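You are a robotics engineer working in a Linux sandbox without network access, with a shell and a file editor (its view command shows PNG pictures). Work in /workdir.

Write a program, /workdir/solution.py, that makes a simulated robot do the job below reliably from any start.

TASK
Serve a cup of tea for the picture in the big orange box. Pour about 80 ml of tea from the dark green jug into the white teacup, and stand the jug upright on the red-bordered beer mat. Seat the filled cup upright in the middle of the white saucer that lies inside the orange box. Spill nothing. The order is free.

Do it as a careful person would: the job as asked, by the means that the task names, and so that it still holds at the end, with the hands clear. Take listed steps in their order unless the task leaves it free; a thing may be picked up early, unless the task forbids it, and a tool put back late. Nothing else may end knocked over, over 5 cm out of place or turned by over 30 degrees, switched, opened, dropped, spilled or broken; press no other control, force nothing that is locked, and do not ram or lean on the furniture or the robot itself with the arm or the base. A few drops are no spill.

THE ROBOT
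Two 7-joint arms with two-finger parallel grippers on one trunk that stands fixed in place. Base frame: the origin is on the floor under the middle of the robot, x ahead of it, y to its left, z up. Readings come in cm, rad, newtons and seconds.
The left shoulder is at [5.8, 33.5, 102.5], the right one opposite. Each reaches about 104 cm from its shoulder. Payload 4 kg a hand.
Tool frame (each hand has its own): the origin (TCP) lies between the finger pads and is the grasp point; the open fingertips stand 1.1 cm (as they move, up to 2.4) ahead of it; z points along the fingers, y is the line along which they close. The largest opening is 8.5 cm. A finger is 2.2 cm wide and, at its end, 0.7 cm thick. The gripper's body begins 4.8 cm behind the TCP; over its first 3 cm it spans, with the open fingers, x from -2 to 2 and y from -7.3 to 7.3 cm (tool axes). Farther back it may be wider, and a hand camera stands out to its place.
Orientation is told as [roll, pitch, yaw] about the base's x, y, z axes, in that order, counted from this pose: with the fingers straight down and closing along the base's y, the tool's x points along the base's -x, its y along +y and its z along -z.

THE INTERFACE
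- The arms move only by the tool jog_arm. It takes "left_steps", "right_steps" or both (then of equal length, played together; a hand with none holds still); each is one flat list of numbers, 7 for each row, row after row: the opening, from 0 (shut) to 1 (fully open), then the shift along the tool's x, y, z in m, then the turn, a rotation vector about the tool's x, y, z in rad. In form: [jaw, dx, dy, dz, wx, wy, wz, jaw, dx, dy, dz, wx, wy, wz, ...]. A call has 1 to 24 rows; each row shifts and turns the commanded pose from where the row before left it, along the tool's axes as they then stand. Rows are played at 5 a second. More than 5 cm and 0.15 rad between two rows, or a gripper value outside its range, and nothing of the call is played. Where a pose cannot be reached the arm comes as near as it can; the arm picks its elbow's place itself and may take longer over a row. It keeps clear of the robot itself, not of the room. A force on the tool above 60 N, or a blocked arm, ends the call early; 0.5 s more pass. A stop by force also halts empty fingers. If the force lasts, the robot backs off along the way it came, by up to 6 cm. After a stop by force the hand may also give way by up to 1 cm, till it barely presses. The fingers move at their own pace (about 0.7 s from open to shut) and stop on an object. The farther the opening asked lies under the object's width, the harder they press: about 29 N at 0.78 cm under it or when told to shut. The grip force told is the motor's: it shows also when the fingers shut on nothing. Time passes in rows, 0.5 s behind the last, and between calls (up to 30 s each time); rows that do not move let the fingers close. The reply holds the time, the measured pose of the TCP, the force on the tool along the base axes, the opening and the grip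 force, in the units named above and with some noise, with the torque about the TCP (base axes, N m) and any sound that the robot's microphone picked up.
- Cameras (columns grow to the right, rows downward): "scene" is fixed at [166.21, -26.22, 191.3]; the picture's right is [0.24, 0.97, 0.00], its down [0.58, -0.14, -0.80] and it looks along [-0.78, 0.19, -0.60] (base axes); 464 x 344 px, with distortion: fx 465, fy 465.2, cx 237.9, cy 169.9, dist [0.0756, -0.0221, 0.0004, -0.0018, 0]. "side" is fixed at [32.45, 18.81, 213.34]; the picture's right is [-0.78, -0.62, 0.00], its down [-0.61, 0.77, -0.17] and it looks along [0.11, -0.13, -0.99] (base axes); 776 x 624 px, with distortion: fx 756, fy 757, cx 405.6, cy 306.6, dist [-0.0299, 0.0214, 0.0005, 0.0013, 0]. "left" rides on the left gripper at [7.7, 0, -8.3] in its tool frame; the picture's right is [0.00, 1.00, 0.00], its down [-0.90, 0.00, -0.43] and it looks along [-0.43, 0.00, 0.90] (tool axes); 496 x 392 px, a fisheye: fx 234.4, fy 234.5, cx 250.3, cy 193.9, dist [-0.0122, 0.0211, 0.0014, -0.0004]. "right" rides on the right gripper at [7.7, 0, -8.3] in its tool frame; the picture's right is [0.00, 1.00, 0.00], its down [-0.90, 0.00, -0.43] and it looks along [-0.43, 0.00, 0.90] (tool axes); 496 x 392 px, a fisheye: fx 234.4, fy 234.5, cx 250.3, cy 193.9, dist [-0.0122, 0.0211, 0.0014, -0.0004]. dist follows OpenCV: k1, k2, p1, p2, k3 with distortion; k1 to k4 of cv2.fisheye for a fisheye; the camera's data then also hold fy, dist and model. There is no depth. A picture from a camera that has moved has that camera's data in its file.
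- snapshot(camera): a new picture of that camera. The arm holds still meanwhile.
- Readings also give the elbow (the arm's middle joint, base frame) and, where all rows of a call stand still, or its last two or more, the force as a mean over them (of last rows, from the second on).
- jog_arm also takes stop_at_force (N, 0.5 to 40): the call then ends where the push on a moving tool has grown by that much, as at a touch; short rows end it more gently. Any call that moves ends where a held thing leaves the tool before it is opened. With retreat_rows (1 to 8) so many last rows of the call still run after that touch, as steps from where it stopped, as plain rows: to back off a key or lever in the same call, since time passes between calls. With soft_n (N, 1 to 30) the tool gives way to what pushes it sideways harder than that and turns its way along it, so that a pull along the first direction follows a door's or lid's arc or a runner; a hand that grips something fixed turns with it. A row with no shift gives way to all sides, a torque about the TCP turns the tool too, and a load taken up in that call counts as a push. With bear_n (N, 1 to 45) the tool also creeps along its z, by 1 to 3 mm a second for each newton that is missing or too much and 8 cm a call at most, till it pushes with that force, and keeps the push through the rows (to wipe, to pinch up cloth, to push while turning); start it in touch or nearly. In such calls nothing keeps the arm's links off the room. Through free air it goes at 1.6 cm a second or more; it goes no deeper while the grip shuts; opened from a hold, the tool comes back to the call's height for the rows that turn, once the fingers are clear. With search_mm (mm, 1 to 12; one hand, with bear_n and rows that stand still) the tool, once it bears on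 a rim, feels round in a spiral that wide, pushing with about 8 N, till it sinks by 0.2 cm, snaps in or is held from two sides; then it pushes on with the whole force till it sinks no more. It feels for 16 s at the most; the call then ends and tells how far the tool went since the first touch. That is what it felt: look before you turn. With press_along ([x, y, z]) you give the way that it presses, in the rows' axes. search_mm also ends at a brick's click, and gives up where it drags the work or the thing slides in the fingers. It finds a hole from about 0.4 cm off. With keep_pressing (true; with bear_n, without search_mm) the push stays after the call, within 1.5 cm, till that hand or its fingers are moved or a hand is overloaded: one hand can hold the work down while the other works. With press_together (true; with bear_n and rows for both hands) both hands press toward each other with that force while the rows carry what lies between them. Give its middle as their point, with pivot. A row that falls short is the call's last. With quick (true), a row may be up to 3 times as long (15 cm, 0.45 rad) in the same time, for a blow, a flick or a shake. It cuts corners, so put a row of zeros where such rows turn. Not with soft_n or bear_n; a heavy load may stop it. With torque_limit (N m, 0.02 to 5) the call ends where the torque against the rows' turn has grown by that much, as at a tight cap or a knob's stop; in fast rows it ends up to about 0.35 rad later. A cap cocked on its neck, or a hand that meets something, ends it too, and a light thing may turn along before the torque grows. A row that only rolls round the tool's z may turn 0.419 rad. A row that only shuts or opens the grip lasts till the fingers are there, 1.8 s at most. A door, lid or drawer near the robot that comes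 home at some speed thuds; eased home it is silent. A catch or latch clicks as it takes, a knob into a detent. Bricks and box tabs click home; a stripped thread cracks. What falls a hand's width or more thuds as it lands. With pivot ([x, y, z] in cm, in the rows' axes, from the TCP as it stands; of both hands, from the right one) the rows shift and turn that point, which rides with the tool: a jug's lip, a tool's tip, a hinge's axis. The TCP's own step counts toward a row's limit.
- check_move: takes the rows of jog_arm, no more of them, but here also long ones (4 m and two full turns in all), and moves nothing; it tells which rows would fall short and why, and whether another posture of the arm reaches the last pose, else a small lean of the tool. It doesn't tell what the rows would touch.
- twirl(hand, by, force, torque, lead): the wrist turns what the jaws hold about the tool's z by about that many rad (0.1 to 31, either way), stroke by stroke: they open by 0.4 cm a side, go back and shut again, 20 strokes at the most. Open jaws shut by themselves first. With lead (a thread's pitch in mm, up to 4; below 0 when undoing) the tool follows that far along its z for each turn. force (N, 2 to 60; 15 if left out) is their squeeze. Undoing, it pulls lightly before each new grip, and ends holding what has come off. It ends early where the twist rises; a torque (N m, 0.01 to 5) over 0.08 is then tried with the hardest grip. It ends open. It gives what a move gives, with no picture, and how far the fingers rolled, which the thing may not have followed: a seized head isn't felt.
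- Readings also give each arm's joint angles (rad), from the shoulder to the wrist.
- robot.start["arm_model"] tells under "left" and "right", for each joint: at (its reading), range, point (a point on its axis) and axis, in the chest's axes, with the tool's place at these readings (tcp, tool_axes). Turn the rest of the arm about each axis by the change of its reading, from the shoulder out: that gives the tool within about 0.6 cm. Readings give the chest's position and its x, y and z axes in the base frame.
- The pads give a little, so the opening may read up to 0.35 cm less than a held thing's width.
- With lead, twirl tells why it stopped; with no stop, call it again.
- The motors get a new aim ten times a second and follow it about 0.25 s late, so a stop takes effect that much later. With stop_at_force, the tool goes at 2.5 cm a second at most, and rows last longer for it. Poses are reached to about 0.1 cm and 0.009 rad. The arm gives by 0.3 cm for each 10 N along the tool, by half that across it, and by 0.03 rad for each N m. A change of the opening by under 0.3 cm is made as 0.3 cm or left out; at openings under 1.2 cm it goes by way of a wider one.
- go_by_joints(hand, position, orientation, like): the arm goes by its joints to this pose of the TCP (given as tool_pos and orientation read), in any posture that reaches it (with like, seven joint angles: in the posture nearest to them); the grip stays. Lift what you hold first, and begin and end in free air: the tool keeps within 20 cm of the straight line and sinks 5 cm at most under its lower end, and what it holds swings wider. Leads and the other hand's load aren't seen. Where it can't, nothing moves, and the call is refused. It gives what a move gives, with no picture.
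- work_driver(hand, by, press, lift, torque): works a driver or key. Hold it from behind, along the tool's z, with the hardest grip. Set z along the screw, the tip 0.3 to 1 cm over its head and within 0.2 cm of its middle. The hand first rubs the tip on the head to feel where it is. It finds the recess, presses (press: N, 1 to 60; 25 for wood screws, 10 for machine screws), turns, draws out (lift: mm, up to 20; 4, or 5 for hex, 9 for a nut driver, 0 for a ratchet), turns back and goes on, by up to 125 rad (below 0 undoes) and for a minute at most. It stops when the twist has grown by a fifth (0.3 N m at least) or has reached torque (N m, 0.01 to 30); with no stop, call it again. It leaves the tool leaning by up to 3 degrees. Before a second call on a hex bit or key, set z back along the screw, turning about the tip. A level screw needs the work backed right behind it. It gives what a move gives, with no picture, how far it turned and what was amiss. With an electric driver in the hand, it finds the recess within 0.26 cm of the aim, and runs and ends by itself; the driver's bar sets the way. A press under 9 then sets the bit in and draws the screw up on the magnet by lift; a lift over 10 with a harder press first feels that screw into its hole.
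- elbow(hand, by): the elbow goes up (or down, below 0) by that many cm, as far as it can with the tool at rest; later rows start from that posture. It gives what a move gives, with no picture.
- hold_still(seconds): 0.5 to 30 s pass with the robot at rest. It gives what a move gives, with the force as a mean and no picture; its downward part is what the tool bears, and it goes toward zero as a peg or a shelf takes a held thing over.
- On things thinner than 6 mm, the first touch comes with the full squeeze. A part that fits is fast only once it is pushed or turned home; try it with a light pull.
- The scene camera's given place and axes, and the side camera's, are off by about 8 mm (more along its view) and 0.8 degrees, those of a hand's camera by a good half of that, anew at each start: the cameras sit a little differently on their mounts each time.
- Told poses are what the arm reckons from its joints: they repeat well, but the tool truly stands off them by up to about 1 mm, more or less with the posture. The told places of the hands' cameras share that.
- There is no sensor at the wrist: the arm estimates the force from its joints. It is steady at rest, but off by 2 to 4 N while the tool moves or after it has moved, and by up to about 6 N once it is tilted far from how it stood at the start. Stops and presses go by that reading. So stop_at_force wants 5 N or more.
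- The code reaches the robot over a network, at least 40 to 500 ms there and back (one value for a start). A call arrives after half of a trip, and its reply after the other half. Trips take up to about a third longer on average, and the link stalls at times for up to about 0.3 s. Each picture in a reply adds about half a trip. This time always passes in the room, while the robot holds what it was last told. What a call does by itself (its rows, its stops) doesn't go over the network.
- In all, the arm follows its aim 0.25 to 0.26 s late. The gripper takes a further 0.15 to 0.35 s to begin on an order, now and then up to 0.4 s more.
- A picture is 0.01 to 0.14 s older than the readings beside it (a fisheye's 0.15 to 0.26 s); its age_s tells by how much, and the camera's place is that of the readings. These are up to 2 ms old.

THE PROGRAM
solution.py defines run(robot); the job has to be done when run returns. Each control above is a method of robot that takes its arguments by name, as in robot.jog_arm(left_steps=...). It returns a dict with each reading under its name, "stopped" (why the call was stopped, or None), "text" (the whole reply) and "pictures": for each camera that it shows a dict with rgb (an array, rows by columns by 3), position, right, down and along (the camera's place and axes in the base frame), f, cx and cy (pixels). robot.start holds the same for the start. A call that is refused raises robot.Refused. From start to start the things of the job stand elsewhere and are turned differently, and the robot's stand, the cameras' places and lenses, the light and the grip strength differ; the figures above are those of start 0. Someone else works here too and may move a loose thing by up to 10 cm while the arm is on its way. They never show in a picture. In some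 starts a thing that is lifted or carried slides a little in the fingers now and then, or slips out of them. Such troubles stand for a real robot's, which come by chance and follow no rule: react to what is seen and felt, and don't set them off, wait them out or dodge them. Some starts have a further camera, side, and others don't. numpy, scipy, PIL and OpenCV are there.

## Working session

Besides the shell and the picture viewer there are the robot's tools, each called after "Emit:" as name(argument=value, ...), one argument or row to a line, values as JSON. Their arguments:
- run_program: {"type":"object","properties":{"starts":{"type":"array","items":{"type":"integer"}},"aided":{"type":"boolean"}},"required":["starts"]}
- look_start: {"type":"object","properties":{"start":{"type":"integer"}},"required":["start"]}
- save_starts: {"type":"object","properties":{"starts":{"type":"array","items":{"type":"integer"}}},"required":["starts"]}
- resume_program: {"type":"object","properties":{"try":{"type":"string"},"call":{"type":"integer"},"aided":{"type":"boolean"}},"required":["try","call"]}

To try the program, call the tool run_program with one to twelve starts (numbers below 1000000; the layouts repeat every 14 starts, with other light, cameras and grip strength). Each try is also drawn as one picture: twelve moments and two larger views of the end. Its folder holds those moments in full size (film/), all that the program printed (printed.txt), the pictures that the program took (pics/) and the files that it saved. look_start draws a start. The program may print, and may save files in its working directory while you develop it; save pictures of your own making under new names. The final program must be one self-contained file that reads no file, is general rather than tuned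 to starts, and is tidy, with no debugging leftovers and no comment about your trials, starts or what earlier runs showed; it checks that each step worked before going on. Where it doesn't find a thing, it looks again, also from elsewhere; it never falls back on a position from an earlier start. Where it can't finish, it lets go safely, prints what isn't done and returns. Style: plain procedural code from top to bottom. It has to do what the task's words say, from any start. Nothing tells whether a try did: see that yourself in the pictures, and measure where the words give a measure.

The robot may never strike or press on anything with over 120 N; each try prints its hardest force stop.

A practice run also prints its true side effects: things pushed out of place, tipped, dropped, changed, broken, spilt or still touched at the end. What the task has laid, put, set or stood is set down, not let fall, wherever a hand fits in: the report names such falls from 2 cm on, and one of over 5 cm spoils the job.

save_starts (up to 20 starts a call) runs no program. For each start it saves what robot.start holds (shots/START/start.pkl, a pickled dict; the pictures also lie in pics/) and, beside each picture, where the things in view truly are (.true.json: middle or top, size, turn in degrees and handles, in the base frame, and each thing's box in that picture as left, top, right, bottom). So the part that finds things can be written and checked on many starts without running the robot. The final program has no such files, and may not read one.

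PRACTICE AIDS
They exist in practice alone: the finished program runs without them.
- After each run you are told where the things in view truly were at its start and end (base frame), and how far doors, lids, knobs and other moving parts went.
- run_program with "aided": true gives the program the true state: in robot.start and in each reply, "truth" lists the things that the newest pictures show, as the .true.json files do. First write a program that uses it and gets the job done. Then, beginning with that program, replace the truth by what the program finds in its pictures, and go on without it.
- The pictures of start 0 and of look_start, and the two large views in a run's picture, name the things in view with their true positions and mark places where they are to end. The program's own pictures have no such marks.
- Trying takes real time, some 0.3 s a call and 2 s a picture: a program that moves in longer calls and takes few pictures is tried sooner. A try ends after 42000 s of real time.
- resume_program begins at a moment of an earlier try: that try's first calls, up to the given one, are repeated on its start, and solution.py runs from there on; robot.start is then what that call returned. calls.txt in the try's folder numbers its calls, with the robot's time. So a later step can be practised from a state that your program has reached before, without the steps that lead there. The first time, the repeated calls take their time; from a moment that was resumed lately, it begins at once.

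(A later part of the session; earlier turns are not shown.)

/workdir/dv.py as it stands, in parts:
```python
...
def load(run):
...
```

Emit:
run_program(
  starts=[266,267,269,270,271,272,273,274,275,276,277,279],
  aided=false,
)

```text
start 266: the program ran to its end; ended at 438 s after 259 calls; force stops 0; side effects: none; picture: runs/028_start266/film.png
truly, at the start (base frame, cm): water jug middle [58.2, 35.6, 98.3], turned -57.0 degrees; teacup middle [59.6, 11.2, 97.1], turned -170.0 degrees; beer mat middle [80.0, 5.6, 94.1], turned -59.0 degrees; saucer middle [62.0, -34.0, 101.6], turned -90.0 degrees; viewing box middle [73.0, -34.0, 116.4], turned -90.0 degrees
truly, at the end (base frame, cm): water jug middle [78.7, 6.9, 98.5], turned 133.0 degrees; teacup middle [60.5, -33.6, 104.0], turned 173.0 degrees; beer mat middle [80.0, 5.6, 94.1], turned -59.0 degrees; saucer middle [62.0, -34.0, 101.6], turned -90.0 degrees
The left hand is to move the jug.
The left hand is to pour the jug.
The right hand is to serve the cup.
Done, with about 81 ml of tea in the cup.

start 267: the program ran to its end; ended at 396 s after 218 calls; force stops 0; side effects: none; picture: runs/028_start267/film.png
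truly, at the start (base frame, cm): water jug middle [36.6, 18.4, 98.3], turned 0.0 degrees; teacup middle [55.2, 8.7, 97.1], turned -98.0 degrees; beer mat middle [72.3, 30.0, 94.1], turned -57.0 degrees; saucer middle [42.0, -35.7, 101.6], turned -90.0 degrees; viewing box middle [53.0, -35.7, 116.4], turned -90.0 degrees
truly, at the end (base frame, cm): water jug middle [72.1, 31.5, 98.5], turned 86.0 degrees; teacup middle [43.1, -36.9, 104.0], turned -57.0 degrees; beer mat middle [72.3, 30.0, 94.1], turned -57.0 degrees; saucer middle [42.0, -35.7, 101.6], turned -90.0 degrees
The left hand is to pour the jug.
The right hand is to serve the cup.
Done, with about 79 ml of tea in the cup.

start 269: the program ran to its end; ended at 310 s after 210 calls; force stops 0; side effects: none; picture: runs/028_start269/film.png
truly, at the start (base frame, cm): water jug middle [22.8, 38.2, 98.3], turned -143.0 degrees; teacup middle [42.5, 24.5, 97.1], turned -135.0 degrees; beer mat middle [25.2, 55.2, 94.1], turned 29.0 degrees; saucer middle [75.4, -1.9, 101.6], turned -45.0 degrees
truly, at the end (base frame, cm): water jug middle [25.6, 57.1, 98.5], turned 81.0 degrees; teacup middle [74.1, -2.3, 104.0], turned -152.0 degrees; beer mat middle [25.2, 55.2, 94.1], turned 28.0 degrees; saucer middle [75.4, -1.9, 101.6], turned -45.0 degrees
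The left hand is to pour the jug.
The right hand is to serve the cup.
Done, with about 78 ml of tea in the cup.

start 270: the program ran to its end; ended at 468 s after 280 calls; force stops 0; side effects: none; picture: runs/028_start270/film.png
truly, at the start (base frame, cm): water jug middle [55.4, -15.2, 98.3], turned 64.0 degrees; teacup middle [35.3, -24.8, 97.1], turned -27.0 degrees; beer mat middle [48.2, -46.5, 94.1], turned -20.0 degrees; saucer middle [7.2, -66.4, 101.6], turned -135.0 degrees
truly, at the end (base frame, cm): water jug middle [47.6, -44.9, 98.5], turned 116.0 degrees; teacup middle [8.8, -67.1, 104.0], turned -25.0 degrees; beer mat middle [48.2, -46.5, 94.1], turned -20.0 degrees; saucer middle [7.2, -66.4, 101.6], turned -135.0 degrees; viewing box middle [14.9, -74.2, 116.4], turned -135.0 degrees
The left hand is to move the jug.
The right hand is to pour the jug.
The right hand is to serve the cup.
Done, with about 74 ml of tea in the cup.

start 271: the program ran to its end; ended at 356 s after 224 calls; force stops 0; side effects: none; picture: runs/028_start271/film.png
truly, at the start (base frame, cm): water jug middle [62.0, 28.9, 98.3], turned 136.0 degrees; teacup middle [52.3, 4.9, 97.1], turned -157.0 degrees; beer mat middle [83.2, 0.1, 94.1], turned -85.0 degrees; saucer middle [57.0, -45.8, 101.6], turned -90.0 degrees
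truly, at the end (base frame, cm): water jug middle [81.9, 1.1, 98.5], turned 148.0 degrees; teacup middle [55.5, -46.4, 104.0], turned -156.0 degrees; beer mat middle [83.2, 0.1, 94.1], turned -85.0 degrees; saucer middle [57.0, -45.8, 101.6], turned -90.0 degrees
truly, parts that move: left pump handle turns from 0 (shut) to 48 (open) degrees: -0 at the start, -0 to -0 on the way, -0 at the end
The left hand is to pour the jug.
The right hand is to serve the cup.
Done, with about 78 ml of tea in the cup.

start 272: the program ran to its end; ended at 384 s after 241 calls; force stops 0; side effects: none; picture: runs/028_start272/film.png
truly, at the start (base frame, cm): water jug middle [24.2, 66.9, 98.3], turned -153.0 degrees; teacup middle [41.8, 32.3, 97.1], turned -135.0 degrees; beer mat middle [31.8, 60.2, 94.1], turned -42.0 degrees; saucer middle [74.7, 5.9, 101.6], turned -45.0 degrees
truly, at the end (base frame, cm): water jug middle [31.9, 61.8, 98.5], turned 92.0 degrees; teacup middle [73.8, 5.5, 104.0], turned -150.0 degrees; beer mat middle [31.8, 60.2, 94.1], turned -42.0 degrees; saucer middle [74.7, 5.9, 101.6], turned -45.0 degrees
The left hand is to pour the jug.
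Trouble: the jug has slid in the fingers
The left hand is to pour the jug.
The right hand is to serve the cup.
Done, with about 79 ml of tea in the cup.

start 273: the program ran to its end; ended at 334 s after 197 calls; force stops 0; side effects: none; picture: runs/028_start273/film.png
truly, at the start (base frame, cm): water jug middle [64.5, 39.2, 98.3], turned -154.0 degrees; teacup middle [45.8, 7.9, 97.1], turned -56.0 degrees; beer mat middle [61.2, 7.9, 94.1], turned -138.0 degrees; saucer middle [52.0, -32.1, 101.6], turned -90.0 degrees; viewing box middle [63.0, -32.1, 116.4], turned -90.0 degrees
truly, at the end (base frame, cm): water jug middle [62.1, 9.2, 98.5], turned 52.0 degrees; teacup middle [53.3, -32.3, 104.0], turned -19.0 degrees; beer mat middle [61.2, 7.9, 94.1], turned -138.0 degrees; saucer middle [52.0, -32.1, 101.6], turned -90.0 degrees
The left hand is to pour the jug.
The left hand is to serve the cup.
Done, with about 80 ml of tea in the cup.

start 274: the program ran to its end; ended at 430 s after 257 calls; force stops 0; side effects: none; picture: runs/028_start274/film.png
truly, at the start (base frame, cm): water jug middle [19.9, 46.2, 98.3], turned 154.0 degrees; teacup middle [38.0, 49.8, 97.1], turned -135.0 degrees; beer mat middle [18.0, 67.5, 94.1], turned 5.0 degrees; saucer middle [68.9, 11.7, 101.6], turned -45.0 degrees; viewing box middle [76.7, 19.5, 116.4], turned -45.0 degrees
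truly, at the end (base frame, cm): water jug middle [17.4, 68.6, 98.5], turned 118.0 degrees; teacup middle [67.5, 10.9, 104.0], turned -143.0 degrees; beer mat middle [18.0, 67.5, 94.1], turned 5.0 degrees; saucer middle [68.9, 11.7, 101.6], turned -45.0 degrees
The left hand is to pour the jug.
Trouble: the jug has slid in the fingers
The left hand is to pour the jug.
The left hand is to serve the cup.
Trouble: the left hand was stopped: stopped in row 7 (left hand): the held thing left the tool; the commanded pose is now the measured one
The left hand is to serve the cup.
Done, with about 82 ml of tea in the cup.

start 275: the program ran to its end; ended at 398 s after 273 calls; force stops 0; side effects: none; picture: runs/028_start275/film.png
truly, at the start (base frame, cm): water jug middle [18.6, 63.2, 98.3], turned -159.0 degrees; teacup middle [34.2, 48.5, 97.1], turned -163.0 degrees; beer mat middle [34.4, 89.5, 94.1], turned 29.0 degrees; saucer middle [58.7, 21.9, 101.6], turned -45.0 degrees; viewing box middle [66.5, 29.7, 116.4], turned -45.0 degrees
truly, at the end (base frame, cm): water jug middle [32.9, 89.6, 98.5], turned 151.0 degrees; teacup middle [56.9, 21.4, 104.0], turned -163.0 degrees; beer mat middle [34.4, 89.5, 94.1], turned 29.0 degrees; saucer middle [58.7, 21.9, 101.6], turned -45.0 degrees
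The left hand is to move the cup.
The left hand is to pour the jug.
The left hand is to move the cup.
The left hand is to serve the cup.
Done, with about 79 ml of tea in the cup.

start 276: the program ran to its end; ended at 492 s after 284 calls; force stops 0; side effects: spilled 43 ml or g; something was spilt; picture: runs/028_start276/film.png
truly, at the start (base frame, cm): water jug middle [71.9, 45.1, 98.3], turned 168.0 degrees; teacup middle [53.3, 13.6, 97.1], turned 22.0 degrees; beer mat middle [74.8, 16.5, 94.1], turned 83.0 degrees; saucer middle [58.2, -30.0, 101.6], turned -90.0 degrees; viewing box middle [69.2, -30.0, 116.4], turned -90.0 degrees
truly, at the end (base frame, cm): water jug middle [73.9, 17.9, 98.5], turned 118.0 degrees; teacup middle [59.4, -28.9, 104.0], turned 47.0 degrees; beer mat middle [74.8, 16.5, 94.1], turned 83.0 degrees; saucer middle [58.2, -30.0, 101.6], turned -90.0 degrees
The left hand is to move the cup.
The left hand is to pour the jug.
Trouble: the jug has slid in the fingers
The left hand is to move the jug.
The right hand is to serve the cup.
Trouble: the right hand was stopped: stopped in row 8 (right hand): the held thing left the tool; the commanded pose is now the measured one
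The right hand is to serve the cup.
Not done: the cup seems to have lost tea on its way

start 277: the program ran to its end; ended at 301 s after 200 calls; force stops 0; side effects: none; picture: runs/028_start277/film.png
truly, at the start (base frame, cm): water jug middle [58.0, 14.7, 98.3], turned -168.0 degrees; teacup middle [41.1, 3.9, 97.1], turned -77.0 degrees; beer mat middle [55.6, 3.6, 94.1], turned -29.0 degrees; saucer middle [45.8, -35.0, 101.6], turned -90.0 degrees; viewing box middle [56.8, -35.0, 116.4], turned -90.0 degrees
truly, at the end (base frame, cm): water jug middle [56.5, 4.9, 98.5], turned 55.0 degrees; teacup middle [47.1, -36.0, 104.0], turned -37.0 degrees; beer mat middle [55.6, 3.6, 94.1], turned -29.0 degrees; saucer middle [45.8, -35.0, 101.6], turned -90.0 degrees
The left hand is to pour the jug.
The left hand is to serve the cup.
Done, with about 82 ml of tea in the cup.

start 279: the program ran to its end; ended at 456 s after 274 calls; force stops 0; side effects: none; picture: runs/028_start279/film.png
truly, at the start (base frame, cm): water jug middle [55.2, -5.1, 98.3], turned -91.0 degrees; teacup middle [37.7, -38.2, 97.1], turned -66.0 degrees; beer mat middle [61.9, -25.5, 94.1], turned -65.0 degrees; saucer middle [5.3, -68.2, 101.6], turned -135.0 degrees; viewing box middle [13.1, -76.0, 116.4], turned -135.0 degrees
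truly, at the end (base frame, cm): water jug middle [61.5, -24.1, 98.5], turned 100.0 degrees; teacup middle [3.9, -69.0, 104.0], turned -145.0 degrees; beer mat middle [61.9, -25.5, 94.1], turned -65.0 degrees; saucer middle [5.3, -68.2, 101.6], turned -135.0 degrees; viewing box middle [13.1, -76.0, 116.4], turned -135.0 degrees
The right hand is to move the cup.
The right hand is to pour the jug.
The right hand is to serve the cup.
Trouble: the right arm did not reach its posture: None
Done, with about 74 ml of tea in the cup.
```

```bash
cd /workdir && cp solution.py solution_028.py && ls runs/028_start276 runs/028_start276/film && ls runs/028_start276/pics | wc -l && grep -n "left the tool" runs/028_start276/calls.txt | cut -c1-200; sed -n 195,235p runs/028_start276/calls.txt | cut -c1-160
```

```text
runs/028_start276:
calls.txt
film
film.png
pics
printed.txt
solution.py

runs/028_start276/film:
00_0s.png
01_41s.png
02_89s.png
03_131s.png
04_149s.png
05_220s.png
06_295s.png
07_391s.png
08_402s.png
09_414s.png
10_424s.png
11_492s.png
200
195 344.4 s jog_arm
196 346.1 s hold_still
197 347.7 s hold_still
198 349.3 s hold_still
199 352.0 s jog_arm
200 355.0 s jog_arm
201 356.9 s go_by_joints
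202 358.6 s go_by_joints
203 360.7 s go_by_joints
204 360.8 s snapshot
205 361.1 s snapshot
206 374.9 s go_by_joints
207 377.1 s go_by_joints
208 377.2 s snapshot
209 377.4 s snapshot
210 380.2 s jog_arm
211 383.2 s jog_arm
212 383.4 s snapshot
213 386.7 s jog_arm
214 388.8 s jog_arm
215 388.9 s snapshot
216 390.8 s jog_arm
217 390.9 s snapshot
218 391.1 s snapshot
219 394.3 s jog_arm
220 394.5 s snapshot
221 394.7 s snapshot
222 398.1 s jog_arm
223 398.2 s snapshot
224 398.5 s snapshot
225 401.5 s jog_arm
226 401.7 s snapshot
227 401.9 s snapshot
228 405.0 s jog_arm
229 405.1 s snapshot
230 405.4 s snapshot
231 408.2 s jog_arm
232 408.4 s snapshot
233 408.6 s snapshot
234 411.4 s jog_arm
235 411.6 s snapshot
```

View /workdir/runs/028_start276/film.png

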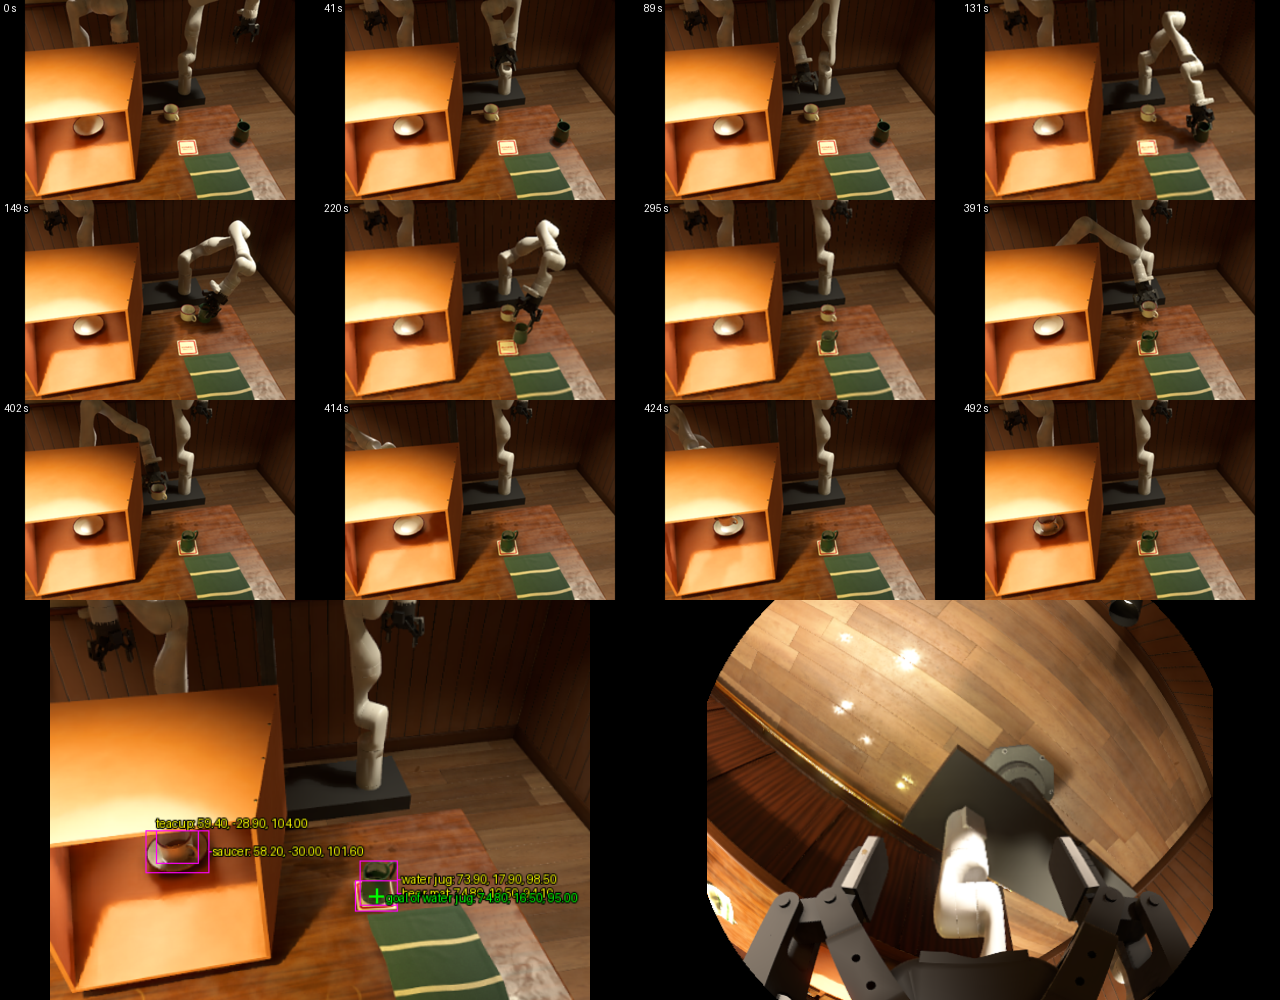

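```bash
cd /workdir && sed -n 235,284p runs/028_start276/calls.txt | tr '\n' ';' | cut -c1-1500; echo; ls runs/028_start276/pics | grep right.png | tail -n 22 | tr '\n' ' '; python - <<'P'
import glob,cv2,numpy as np
fs=sorted(glob.glob('runs/028_start276/pics/*right.png'))[-16:]
ims=[]
for f in fs:
    im=cv2.imread(f); im=cv2.resize(im,None,fx=.8,fy=.8); cv2.putText(im,f.split('/')[-1],(5,15),0,.5,(0,255,0),1); ims.append(im)
cv2.imwrite('my/a.png',np.vstack([np.hstack(ims[i:i+4]) for i in range(0,16,4)]))
P
```

```text
235 411.6 s snapshot;236 411.8 s snapshot;237 414.3 s jog_arm;238 414.4 s snapshot;239 414.7 s snapshot;240 417.3 s jog_arm;241 417.4 s snapshot;242 417.7 s snapshot;243 421.1 s jog_arm;244 421.2 s snapshot;245 421.5 s snapshot;246 424.0 s jog_arm;247 424.1 s snapshot;248 424.4 s snapshot;249 426.5 s jog_arm;250 428.2 s hold_still;251 431.8 s jog_arm;252 433.9 s jog_arm;253 437.0 s jog_arm;254 437.1 s snapshot;255 440.1 s go_by_joints;256 442.2 s go_by_joints;257 444.1 s go_by_joints;258 446.1 s go_by_joints;259 447.9 s go_by_joints;260 449.7 s go_by_joints;261 451.6 s go_by_joints;262 453.6 s go_by_joints;263 455.4 s go_by_joints;264 456.9 s go_by_joints;265 458.5 s go_by_joints;266 460.6 s go_by_joints;267 463.1 s go_by_joints;268 465.1 s go_by_joints;269 466.7 s go_by_joints;270 468.9 s go_by_joints;271 470.4 s go_by_joints;272 471.8 s go_by_joints;273 473.3 s go_by_joints;274 473.4 s snapshot;275 473.7 s snapshot;276 476.8 s go_by_joints;277 478.4 s go_by_joints;278 479.9 s go_by_joints;279 482.2 s go_by_joints;280 483.7 s go_by_joints;281 486.5 s go_by_joints;282 488.6 s go_by_joints;283 490.1 s go_by_joints;284 491.6 s go_by_joints;

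000_right.png 002_right.png 208_right.png 211_right.png 214_right.png 217_right.png 229_right.png 233_right.png 236_right.png 239_right.png 242_right.png 245_right.png 248_right.png 251_right.png 254_right.png 257_right.png 260_right.png 263_right.png 266_right.png 269_right.png 272_right.png 278_right.png 
```

View /workdir/my/a.png

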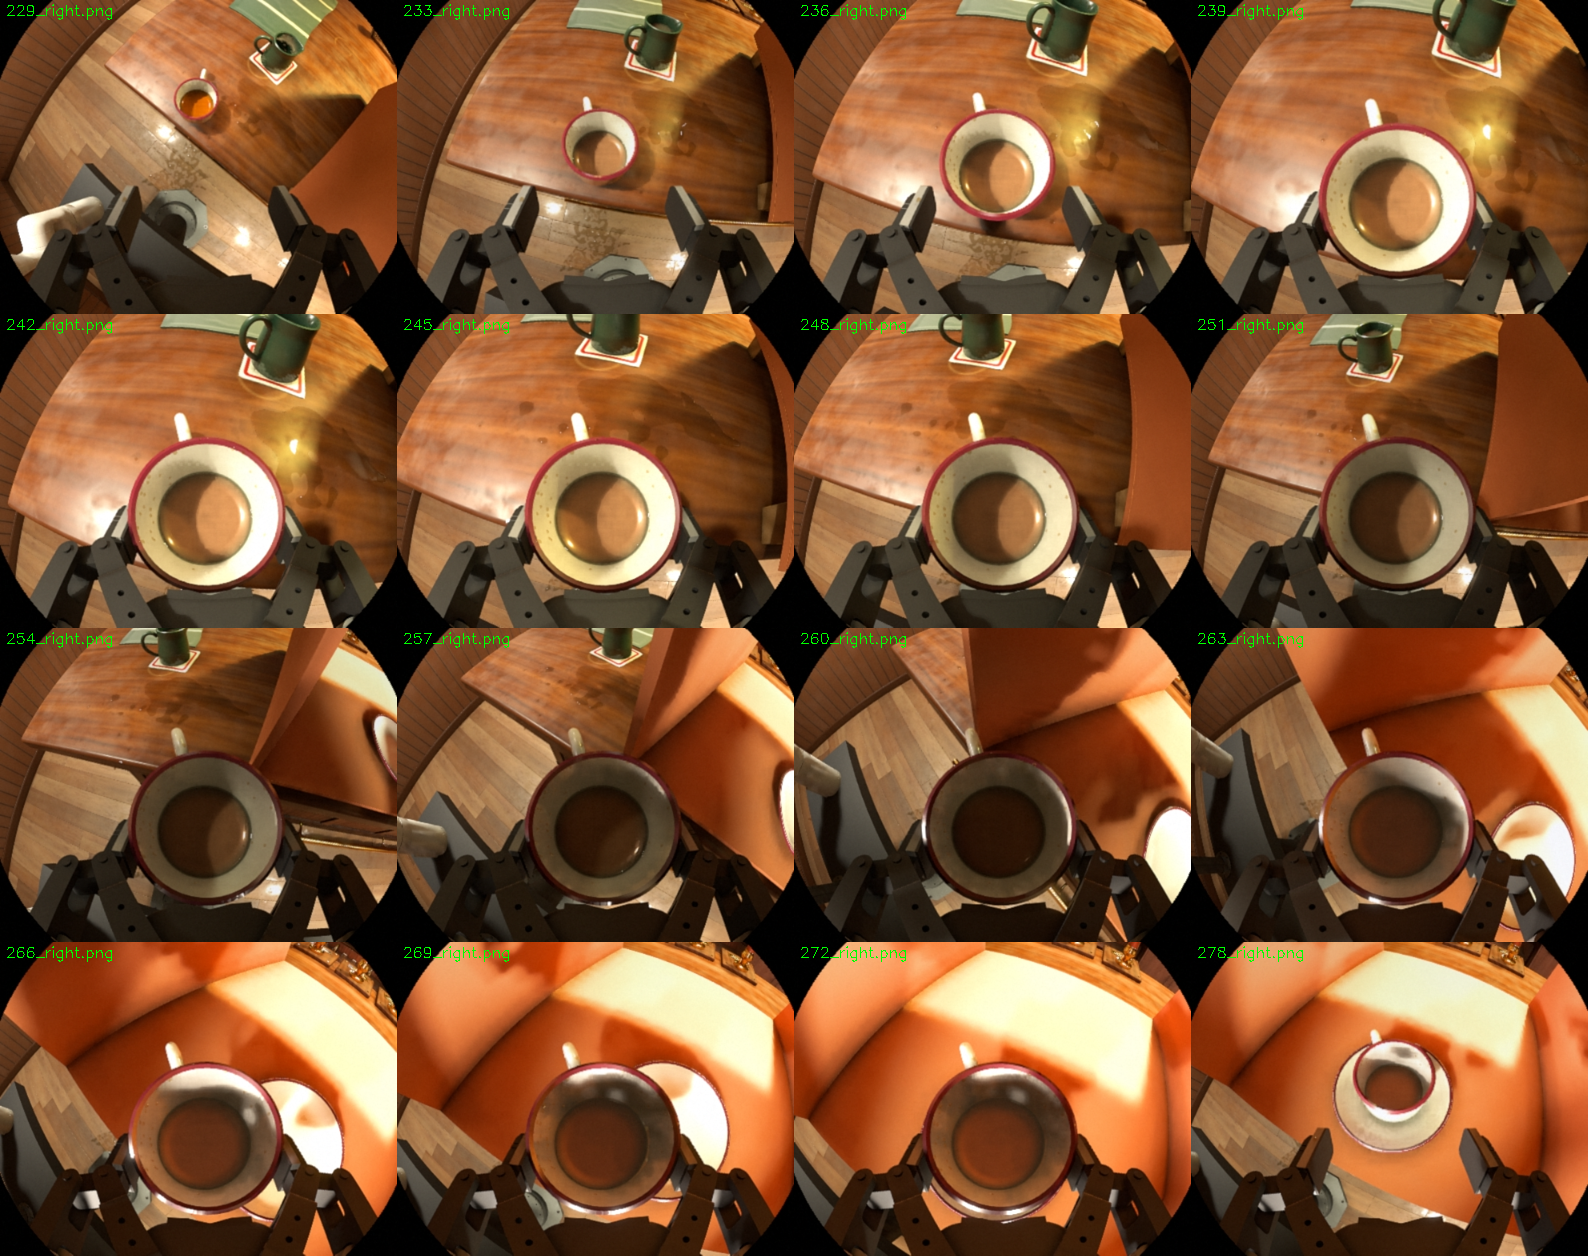

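```bash
cd /workdir && sed -n 180,205p runs/028_start276/calls.txt | tr '\n' ';' | cut -c1-1500; echo; python - <<'P'
import glob,cv2,numpy as np,json
fs=sorted(glob.glob('runs/028_start276/pics/*right.png'))[2:7]+sorted(glob.glob('runs/028_start276/pics/2[12]*scene.png'))[-3:]
ims=[]
for f in fs:
    im=cv2.imread(f); im=cv2.resize(im,(496,392)); cv2.putText(im,f.split('/')[-1],(5,15),0,.5,(0,255,0),1); ims.append(im)
    try: print(f, json.load(open(f[:-4]+'.json'))['position'])
    except Exception as e: print(e)
while len(ims)<9: ims.append(ims[0]*0)
cv2.imwrite('my/a.png',np.vstack([np.hstack(ims[i:i+3]) for i in range(0,9,3)]))
P
```

```text
180 323.0 s go_by_joints;181 324.5 s go_by_joints;182 326.0 s go_by_joints;183 327.4 s go_by_joints;184 327.6 s snapshot;185 327.8 s snapshot;186 330.3 s jog_arm;187 333.2 s jog_arm;188 333.3 s snapshot;189 336.8 s jog_arm;190 338.9 s jog_arm;191 339.0 s snapshot;192 340.8 s jog_arm;193 341.0 s snapshot;194 341.2 s snapshot;195 344.4 s jog_arm;196 346.1 s hold_still;197 347.7 s hold_still;198 349.3 s hold_still;199 352.0 s jog_arm;200 355.0 s jog_arm;201 356.9 s go_by_joints;202 358.6 s go_by_joints;203 360.7 s go_by_joints;204 360.8 s snapshot;205 361.1 s snapshot;

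runs/028_start276/pics/208_right.png [44.39, 14.73, 118.52]
runs/028_start276/pics/211_right.png [48.31, 17.41, 111.76]
runs/028_start276/pics/214_right.png [51.09, 19.78, 109.25]
runs/028_start276/pics/217_right.png [51.16, 19.8, 110.74]
runs/028_start276/pics/229_right.png [45.15, 14.75, 133.44]
runs/028_start276/pics/216_scene.png [158.69, -11.18, 197.1]
runs/028_start276/pics/228_scene.png [158.69, -11.18, 197.1]
```

View /workdir/my/a.png

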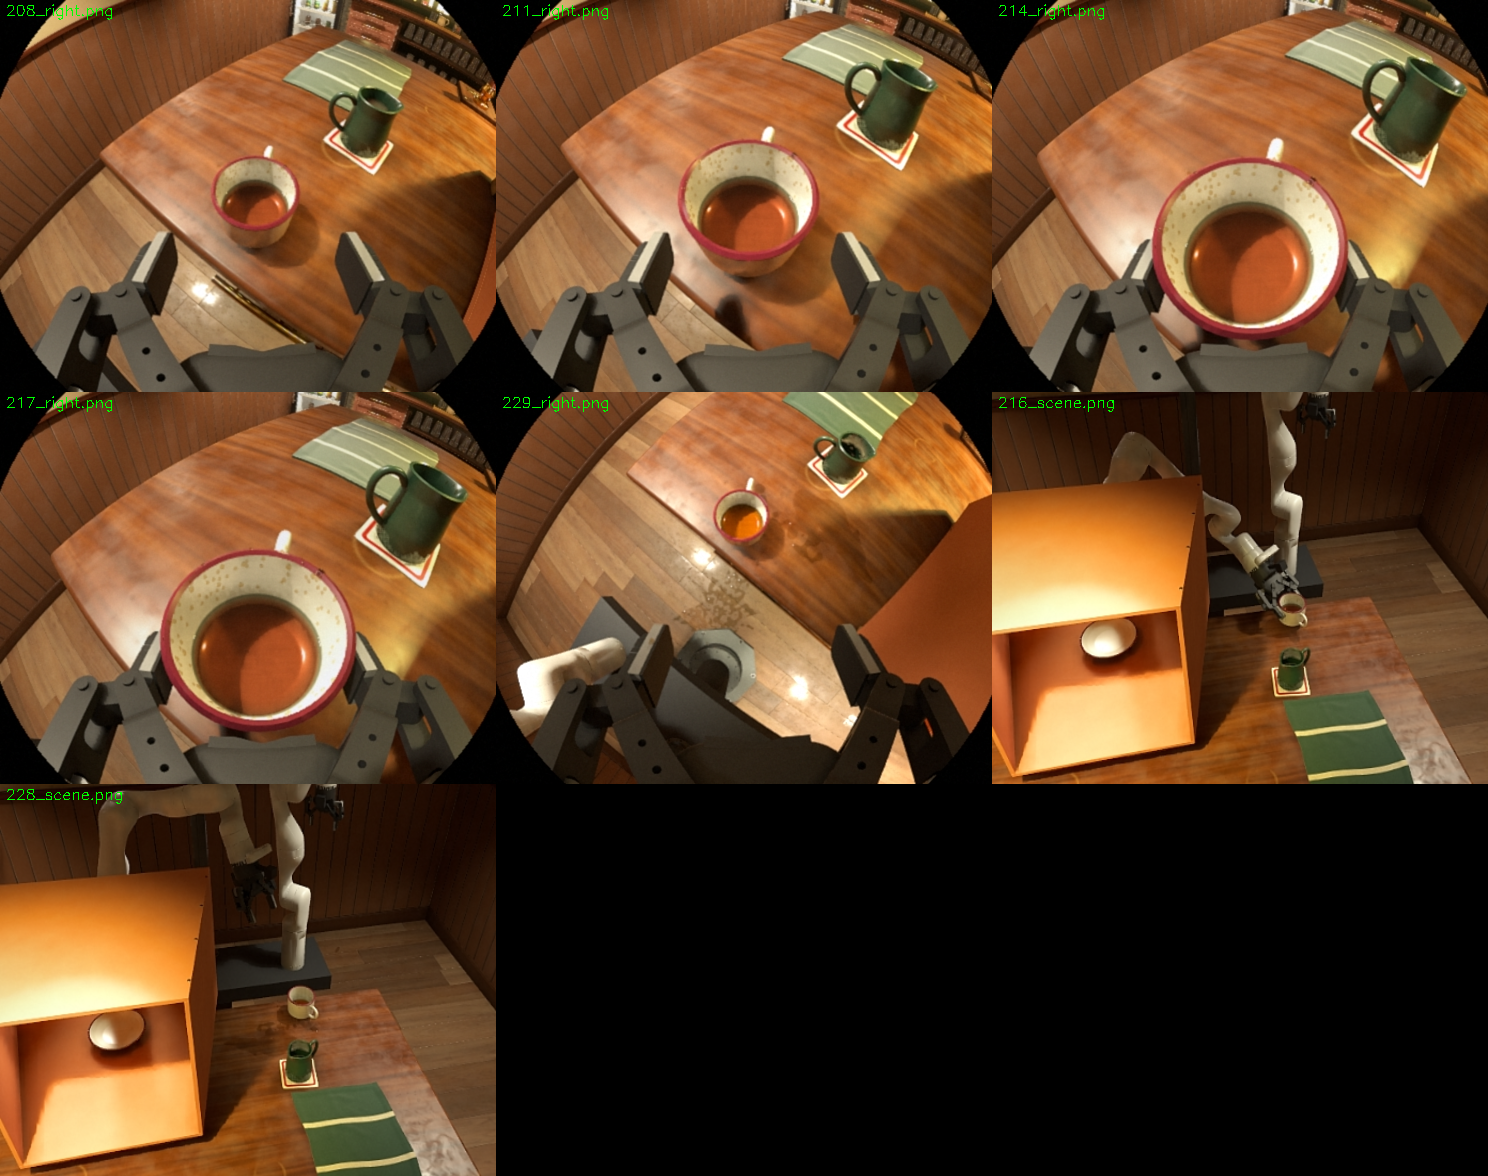

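```bash
cd /workdir && python - <<'P'
import numpy as np
R={266:((78.7,6.9,133),(80,5.6),(60.5,-33.6,173),(62,-34)),267:((72.1,31.5,86),(72.3,30),(43.1,-36.9,-57),(42,-35.7)),
269:((25.6,57.1,81),(25.2,55.2),(74.1,-2.3,-152),(75.4,-1.9)),270:((47.6,-44.9,116),(48.2,-46.5),(8.8,-67.1,-25),(7.2,-66.4)),
271:((81.9,1.1,148),(83.2,.1),(55.5,-46.4,-156),(57,-45.8)),272:((31.9,61.8,92),(31.8,60.2),(73.8,5.5,-150),(74.7,5.9)),
273:((62.1,9.2,52),(61.2,7.9),(53.3,-32.3,-19),(52,-32.1)),274:((17.4,68.6,118),(18,67.5),(67.5,10.9,-143),(68.9,11.7)),
275:((32.9,89.6,151),(34.4,89.5),(56.9,21.4,-163),(58.7,21.9)),276:((73.9,17.9,118),(74.8,16.5),(59.4,-28.9,47),(58.2,-30)),
277:((56.5,4.9,55),(55.6,3.6),(47.1,-36,-37),(45.8,-35)),279:((61.5,-24.1,100),(61.9,-25.5),(3.9,-69,-145),(5.3,-68.2))}
for s,(j,m,c,u) in R.items():
    f=lambda p,d,g:np.hypot(p[0]-d*np.cos(np.radians(p[2]))-g[0],p[1]-d*np.sin(np.radians(p[2]))-g[1])
    print(s,'jug off %.1f cup off %.1f'%(f(j,1.55,m),f(c,1.7,u)))
P
cat z8.py; python - <<'P'
import glob,cv2,numpy as np,json
S={266:(62,-34),267:(42,-35.7),269:(75.4,-1.9),270:(7.2,-66.4),271:(57,-45.8),272:(74.7,5.9),273:(52,-32.1),274:(68.9,11.7),275:(58.7,21.9),276:(58.2,-30),277:(45.8,-35),279:(5.3,-68.2)}
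ims=[]
for s,p in S.items():
    fs=sorted(glob.glob(f'/workdir/runs/028_start{s}/pics/*t.png'))
    fs=[f for f in fs if np.linalg.norm(np.array(json.load(open(f[:-4]+'.json'))['position'])-[*p,104])<26]
    im=cv2.imread(fs[-1])[40:280,110:390]; im=cv2.resize(im,None,fx=1.35,fy=1.35,interpolation=cv2.INTER_CUBIC); cv2.putText(im,str(s),(5,20),0,.7,(0,120,0),2); ims.append(im)
cv2.imwrite('/workdir/my/a.png',np.vstack([np.hstack(ims[i:i+4]) for i in range(0,12,4)]))
P
```

```text
266 jug off 0.3 cup off 0.3
267 jug off 0.3 cup off 0.3
269 jug off 0.4 cup off 0.4
270 jug off 0.2 cup off 0.1
271 jug off 0.2 cup off 0.1
272 jug off 0.2 cup off 0.7
273 jug off 0.1 cup off 0.5
274 jug off 0.3 cup off 0.2
275 jug off 0.7 cup off 0.2
276 jug off 0.2 cup off 0.1
277 jug off 0.0 cup off 0.1
279 jug off 0.2 cup off 0.2
# cache served-cup views
exec(open('dv.py').read())
out=[]
for run in sys.argv[1:]:
    for i,tag,v,p,w,a,W in load(run):
        if v['fisheye'] and tag=='put' and a['cup'][2,3]>99: out.append((run,v,p,a['cup'],a['ml']))
pickle.dump(out,open('/tmp/z8.pkl','wb'))
ims=[]
for run,v,p,c,ml in out:
    u,w=project(v,apply(np.linalg.inv(v['eye'])@c,np.array([[0,0,4.]])));u,w=int(u[0]),int(w[0])
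    im=cv2.resize(np.ascontiguousarray(p['rgb'][w-75:w+95,u-85:u+85,::-1]),(240,240));cv2.putText(im,'%s %.0f %.0f'%(run[9:],ml,tea_in_cup(v,c) or -1),(2,14),0,.5,(0,255,0),2);ims.append(im)
cv2.imwrite('my/a.png',mont(ims,6))
```

View /workdir/my/a.png

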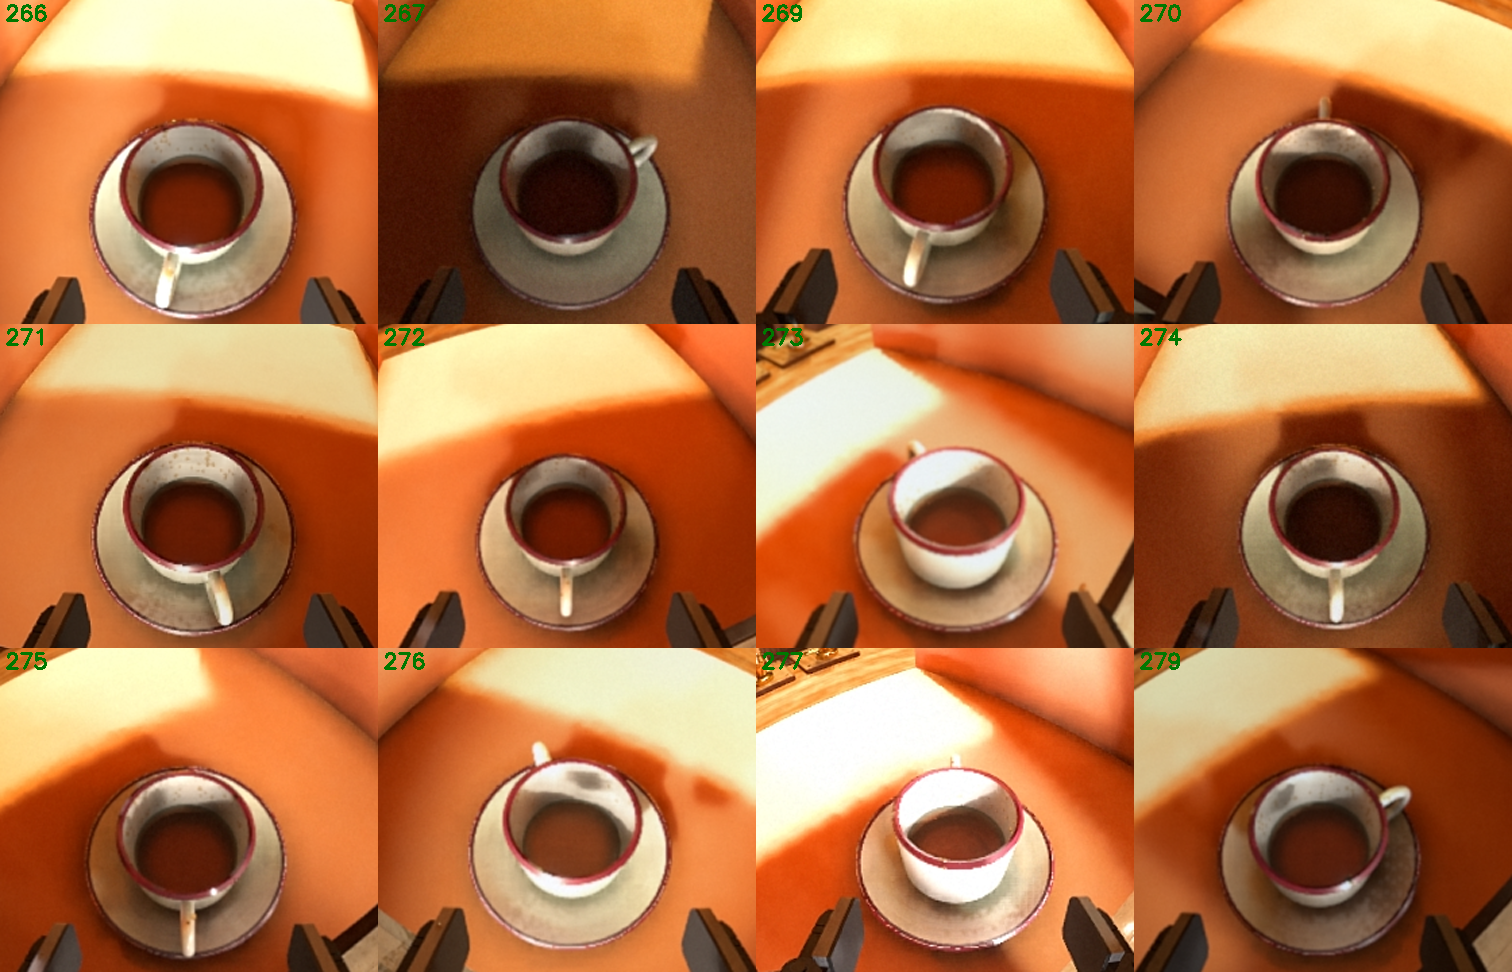

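Emit:
run_program(
  starts=[280,281,283,284,285,286,287,288,289,290,291,292],
  aided=false,
)

```text
start 280: the program ran to its end; ended at 476 s after 264 calls; force stops 0; side effects: none; picture: runs/029_start280/film.png
truly, at the start (base frame, cm): water jug middle [58.2, 35.6, 98.3], turned -57.0 degrees; teacup middle [59.6, 11.2, 97.1], turned -170.0 degrees; beer mat middle [80.0, 5.6, 94.1], turned -59.0 degrees; saucer middle [62.0, -34.0, 101.6], turned -90.0 degrees; viewing box middle [73.0, -34.0, 116.4], turned -90.0 degrees
truly, at the end (base frame, cm): water jug middle [79.1, 6.7, 98.5], turned 134.0 degrees; teacup middle [60.6, -34.7, 104.0], turned -153.0 degrees; beer mat middle [80.0, 5.6, 94.1], turned -59.0 degrees; saucer middle [62.0, -34.0, 101.6], turned -90.0 degrees
The left hand is to move the jug.
Trouble: the jug does not stand as it did
The left hand is to move the jug.
The left hand is to pour the jug.
The right hand is to serve the cup.
Done, with about 83 ml of tea in the cup.

start 281: the program ran to its end; ended at 350 s after 227 calls; force stops 0; side effects: none; picture: runs/029_start281/film.png
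truly, at the start (base frame, cm): water jug middle [36.6, 18.4, 98.3], turned 0.0 degrees; teacup middle [55.2, 8.7, 97.1], turned -98.0 degrees; beer mat middle [72.3, 30.0, 94.1], turned -57.0 degrees; saucer middle [42.0, -35.7, 101.6], turned -90.0 degrees; viewing box middle [53.0, -35.7, 116.4], turned -90.0 degrees
truly, at the end (base frame, cm): water jug middle [72.1, 31.5, 98.5], turned 86.0 degrees; teacup middle [43.2, -36.6, 104.0], turned -40.0 degrees; beer mat middle [72.3, 30.0, 94.1], turned -57.0 degrees; saucer middle [42.0, -35.7, 101.6], turned -90.0 degrees
The left hand is to pour the jug.
The right hand is to serve the cup.
Done, with about 84 ml of tea in the cup.

start 283: the program ran to its end; ended at 397 s after 256 calls; force stops 0; side effects: none; picture: runs/029_start283/film.png
truly, at the start (base frame, cm): water jug middle [22.8, 38.2, 98.3], turned -143.0 degrees; teacup middle [42.5, 24.5, 97.1], turned -135.0 degrees; beer mat middle [25.2, 55.2, 94.1], turned 29.0 degrees; saucer middle [75.4, -1.9, 101.6], turned -45.0 degrees
truly, at the end (base frame, cm): water jug middle [24.5, 56.6, 98.5], turned 121.0 degrees; teacup middle [74.4, -3.0, 104.0], turned -135.0 degrees; beer mat middle [25.2, 55.2, 94.1], turned 29.0 degrees; saucer middle [75.4, -1.9, 101.6], turned -45.0 degrees
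The left hand is to pour the jug.
Trouble: the jug has slid in the fingers
The left hand is to pour the jug.
Trouble: the jug has slid in the fingers
The left hand is to pour the jug.
The right hand is to serve the cup.
Done, with about 79 ml of tea in the cup.

start 284: the program ran to its end; ended at 547 s after 317 calls; force stops 0; side effects: none; picture: runs/029_start284/film.png
truly, at the start (base frame, cm): water jug middle [55.4, -15.2, 98.3], turned 64.0 degrees; teacup middle [35.3, -24.8, 97.1], turned -27.0 degrees; beer mat middle [48.2, -46.5, 94.1], turned -20.0 degrees; saucer middle [7.1, -66.4, 101.6], turned -135.0 degrees; viewing box middle [14.9, -74.2, 116.4], turned -135.0 degrees
truly, at the end (base frame, cm): water jug middle [47.7, -45.1, 98.5], turned 116.0 degrees; teacup middle [8.6, -67.4, 104.0], turned -31.0 degrees; beer mat middle [48.2, -46.5, 94.1], turned -20.0 degrees; saucer middle [7.1, -66.4, 101.6], turned -135.0 degrees; viewing box middle [14.9, -74.2, 116.4], turned -135.0 degrees
The left hand is to move the jug.
The right hand is to pour the jug.
The right hand is to move the jug.
The right hand is to serve the cup.
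Done, with about 82 ml of tea in the cup.

start 285: the program ran to its end; ended at 368 s after 229 calls; force stops 0; side effects: none; picture: runs/029_start285/film.png
truly, at the start (base frame, cm): water jug middle [62.0, 28.9, 98.3], turned 136.0 degrees; teacup middle [52.3, 4.9, 97.1], turned -157.0 degrees; beer mat middle [83.2, 0.1, 94.1], turned -85.0 degrees; saucer middle [57.0, -45.8, 101.6], turned -90.0 degrees
truly, at the end (base frame, cm): water jug middle [81.9, 1.1, 98.5], turned 138.0 degrees; teacup middle [55.7, -46.4, 104.0], turned -149.0 degrees; beer mat middle [83.2, 0.1, 94.1], turned -85.0 degrees; saucer middle [57.0, -45.8, 101.6], turned -90.0 degrees
truly, parts that move: left pump handle turns from 0 (shut) to 48 (open) degrees: -0 at the start, -0 to -0 on the way, -0 at the end
The left hand is to pour the jug.
The right hand is to serve the cup.
Done, with about 78 ml of tea in the cup.

start 286: the program ran to its end; ended at 312 s after 208 calls; force stops 0; side effects: none; picture: runs/029_start286/film.png
truly, at the start (base frame, cm): water jug middle [24.2, 67.0, 98.3], turned -153.0 degrees; teacup middle [41.8, 32.3, 97.1], turned -135.0 degrees; beer mat middle [31.8, 60.3, 94.1], turned -42.0 degrees; saucer middle [74.7, 5.9, 101.6], turned -45.0 degrees
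truly, at the end (base frame, cm): water jug middle [31.1, 61.4, 98.5], turned 121.0 degrees; teacup middle [73.4, 5.2, 104.0], turned -152.0 degrees; beer mat middle [31.8, 60.3, 94.1], turned -42.0 degrees; saucer middle [74.7, 5.9, 101.6], turned -45.0 degrees
The left hand is to pour the jug.
The right hand is to serve the cup.
Done, with about 78 ml of tea in the cup.

start 287: the program ran to its end; ended at 378 s after 210 calls; force stops 0; side effects: none; picture: runs/029_start287/film.png
truly, at the start (base frame, cm): water jug middle [64.5, 39.2, 98.3], turned -154.0 degrees; teacup middle [45.8, 7.9, 97.1], turned -56.0 degrees; beer mat middle [61.2, 7.9, 94.1], turned -138.0 degrees; saucer middle [52.0, -32.1, 101.6], turned -90.0 degrees; viewing box middle [63.0, -32.1, 116.4], turned -90.0 degrees
truly, at the end (base frame, cm): water jug middle [61.6, 9.4, 98.5], turned 69.0 degrees; teacup middle [51.3, -33.5, 104.0], turned -110.0 degrees; beer mat middle [61.2, 7.9, 94.1], turned -138.0 degrees; saucer middle [52.0, -32.1, 101.6], turned -90.0 degrees
The left hand is to pour the jug.
The left hand is to serve the cup.
Done, with about 78 ml of tea in the cup.

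start 288: the program ran to its end; ended at 318 s after 197 calls; force stops 0; side effects: none; picture: runs/029_start288/film.png
truly, at the start (base frame, cm): water jug middle [19.9, 46.2, 98.3], turned 154.0 degrees; teacup middle [38.0, 49.8, 97.1], turned -135.0 degrees; beer mat middle [18.0, 67.5, 94.1], turned 5.0 degrees; saucer middle [68.9, 11.7, 101.6], turned -45.0 degrees; viewing box middle [76.7, 19.5, 116.4], turned -45.0 degrees
truly, at the end (base frame, cm): water jug middle [18.0, 67.9, 98.5], turned 136.0 degrees; teacup middle [67.3, 11.9, 104.0], turned 173.0 degrees; beer mat middle [18.0, 67.5, 94.1], turned 5.0 degrees; saucer middle [68.9, 11.7, 101.6], turned -45.0 degrees
The left hand is to pour the jug.
The left hand is to serve the cup.
Done, with about 79 ml of tea in the cup.

start 289: the program ran to its end; ended at 465 s after 243 calls; force stops 0; side effects: none; picture: runs/029_start289/film.png
truly, at the start (base frame, cm): water jug middle [18.6, 63.2, 98.3], turned -159.0 degrees; teacup middle [34.2, 48.5, 97.1], turned -163.0 degrees; beer mat middle [34.4, 89.4, 94.1], turned 29.0 degrees; saucer middle [58.7, 21.9, 101.6], turned -45.0 degrees; viewing box middle [66.5, 29.7, 116.4], turned -45.0 degrees
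truly, at the end (base frame, cm): water jug middle [33.4, 90.3, 98.5], turned 132.0 degrees; teacup middle [57.3, 20.7, 104.0], turned -129.0 degrees; beer mat middle [34.4, 89.4, 94.1], turned 29.0 degrees; saucer middle [58.7, 21.9, 101.6], turned -45.0 degrees
The left hand is to move the cup.
The left hand is to pour the jug.
The left hand is to serve the cup.
Done, with about 78 ml of tea in the cup.

start 290: the program ran to its end; ended at 406 s after 204 calls; force stops 0; side effects: none; picture: runs/029_start290/film.png
truly, at the start (base frame, cm): water jug middle [71.9, 45.1, 98.3], turned 168.0 degrees; teacup middle [53.3, 13.6, 97.1], turned 22.0 degrees; beer mat middle [74.8, 16.5, 94.1], turned 83.0 degrees; saucer middle [58.2, -30.0, 101.6], turned -90.0 degrees; viewing box middle [69.2, -30.0, 116.4], turned -90.0 degrees
truly, at the end (base frame, cm): water jug middle [73.3, 17.4, 98.5], turned 149.0 degrees; teacup middle [59.6, -29.0, 104.0], turned 40.0 degrees; beer mat middle [74.8, 16.5, 94.1], turned 83.0 degrees; saucer middle [58.2, -30.0, 101.6], turned -90.0 degrees
The left hand is to move the cup.
The left hand is to pour the jug.
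The left hand is to serve the cup.
Done, with about 75 ml of tea in the cup.

start 291: the program ran to its end; ended at 345 s after 207 calls; force stops 0; side effects: none; picture: runs/029_start291/film.png
truly, at the start (base frame, cm): water jug middle [58.0, 14.7, 98.3], turned -168.0 degrees; teacup middle [41.1, 3.9, 97.1], turned -77.0 degrees; beer mat middle [55.6, 3.6, 94.1], turned -29.0 degrees; saucer middle [45.8, -35.0, 101.6], turned -90.0 degrees; viewing box middle [56.8, -35.0, 116.4], turned -90.0 degrees
truly, at the end (base frame, cm): water jug middle [56.4, 4.8, 98.5], turned 57.0 degrees; teacup middle [46.9, -35.9, 104.0], turned -39.0 degrees; beer mat middle [55.6, 3.6, 94.1], turned -29.0 degrees; saucer middle [45.8, -35.0, 101.6], turned -90.0 degrees
The left hand is to pour the jug.
The left hand is to serve the cup.
Done, with about 84 ml of tea in the cup.

start 292: the program ran to its end; ended at 317 s after 202 calls; force stops 0; side effects: none; picture: runs/029_start292/film.png
truly, at the start (base frame, cm): water jug middle [11.0, 58.0, 98.3], turned 143.0 degrees; teacup middle [41.7, 51.9, 97.1], turned -129.0 degrees; beer mat middle [25.6, 59.8, 94.1], turned -117.0 degrees; saucer middle [68.0, 5.6, 101.6], turned -45.0 degrees; viewing box middle [75.7, 13.4, 116.4], turned -45.0 degrees
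truly, at the end (base frame, cm): water jug middle [25.5, 61.2, 98.5], turned 107.0 degrees; teacup middle [66.5, 4.8, 104.0], turned -152.0 degrees; beer mat middle [25.6, 59.8, 94.1], turned -117.0 degrees; saucer middle [68.0, 5.6, 101.6], turned -45.0 degrees
The left hand is to pour the jug.
The left hand is to serve the cup.
Done, with about 86 ml of tea in the cup.
```

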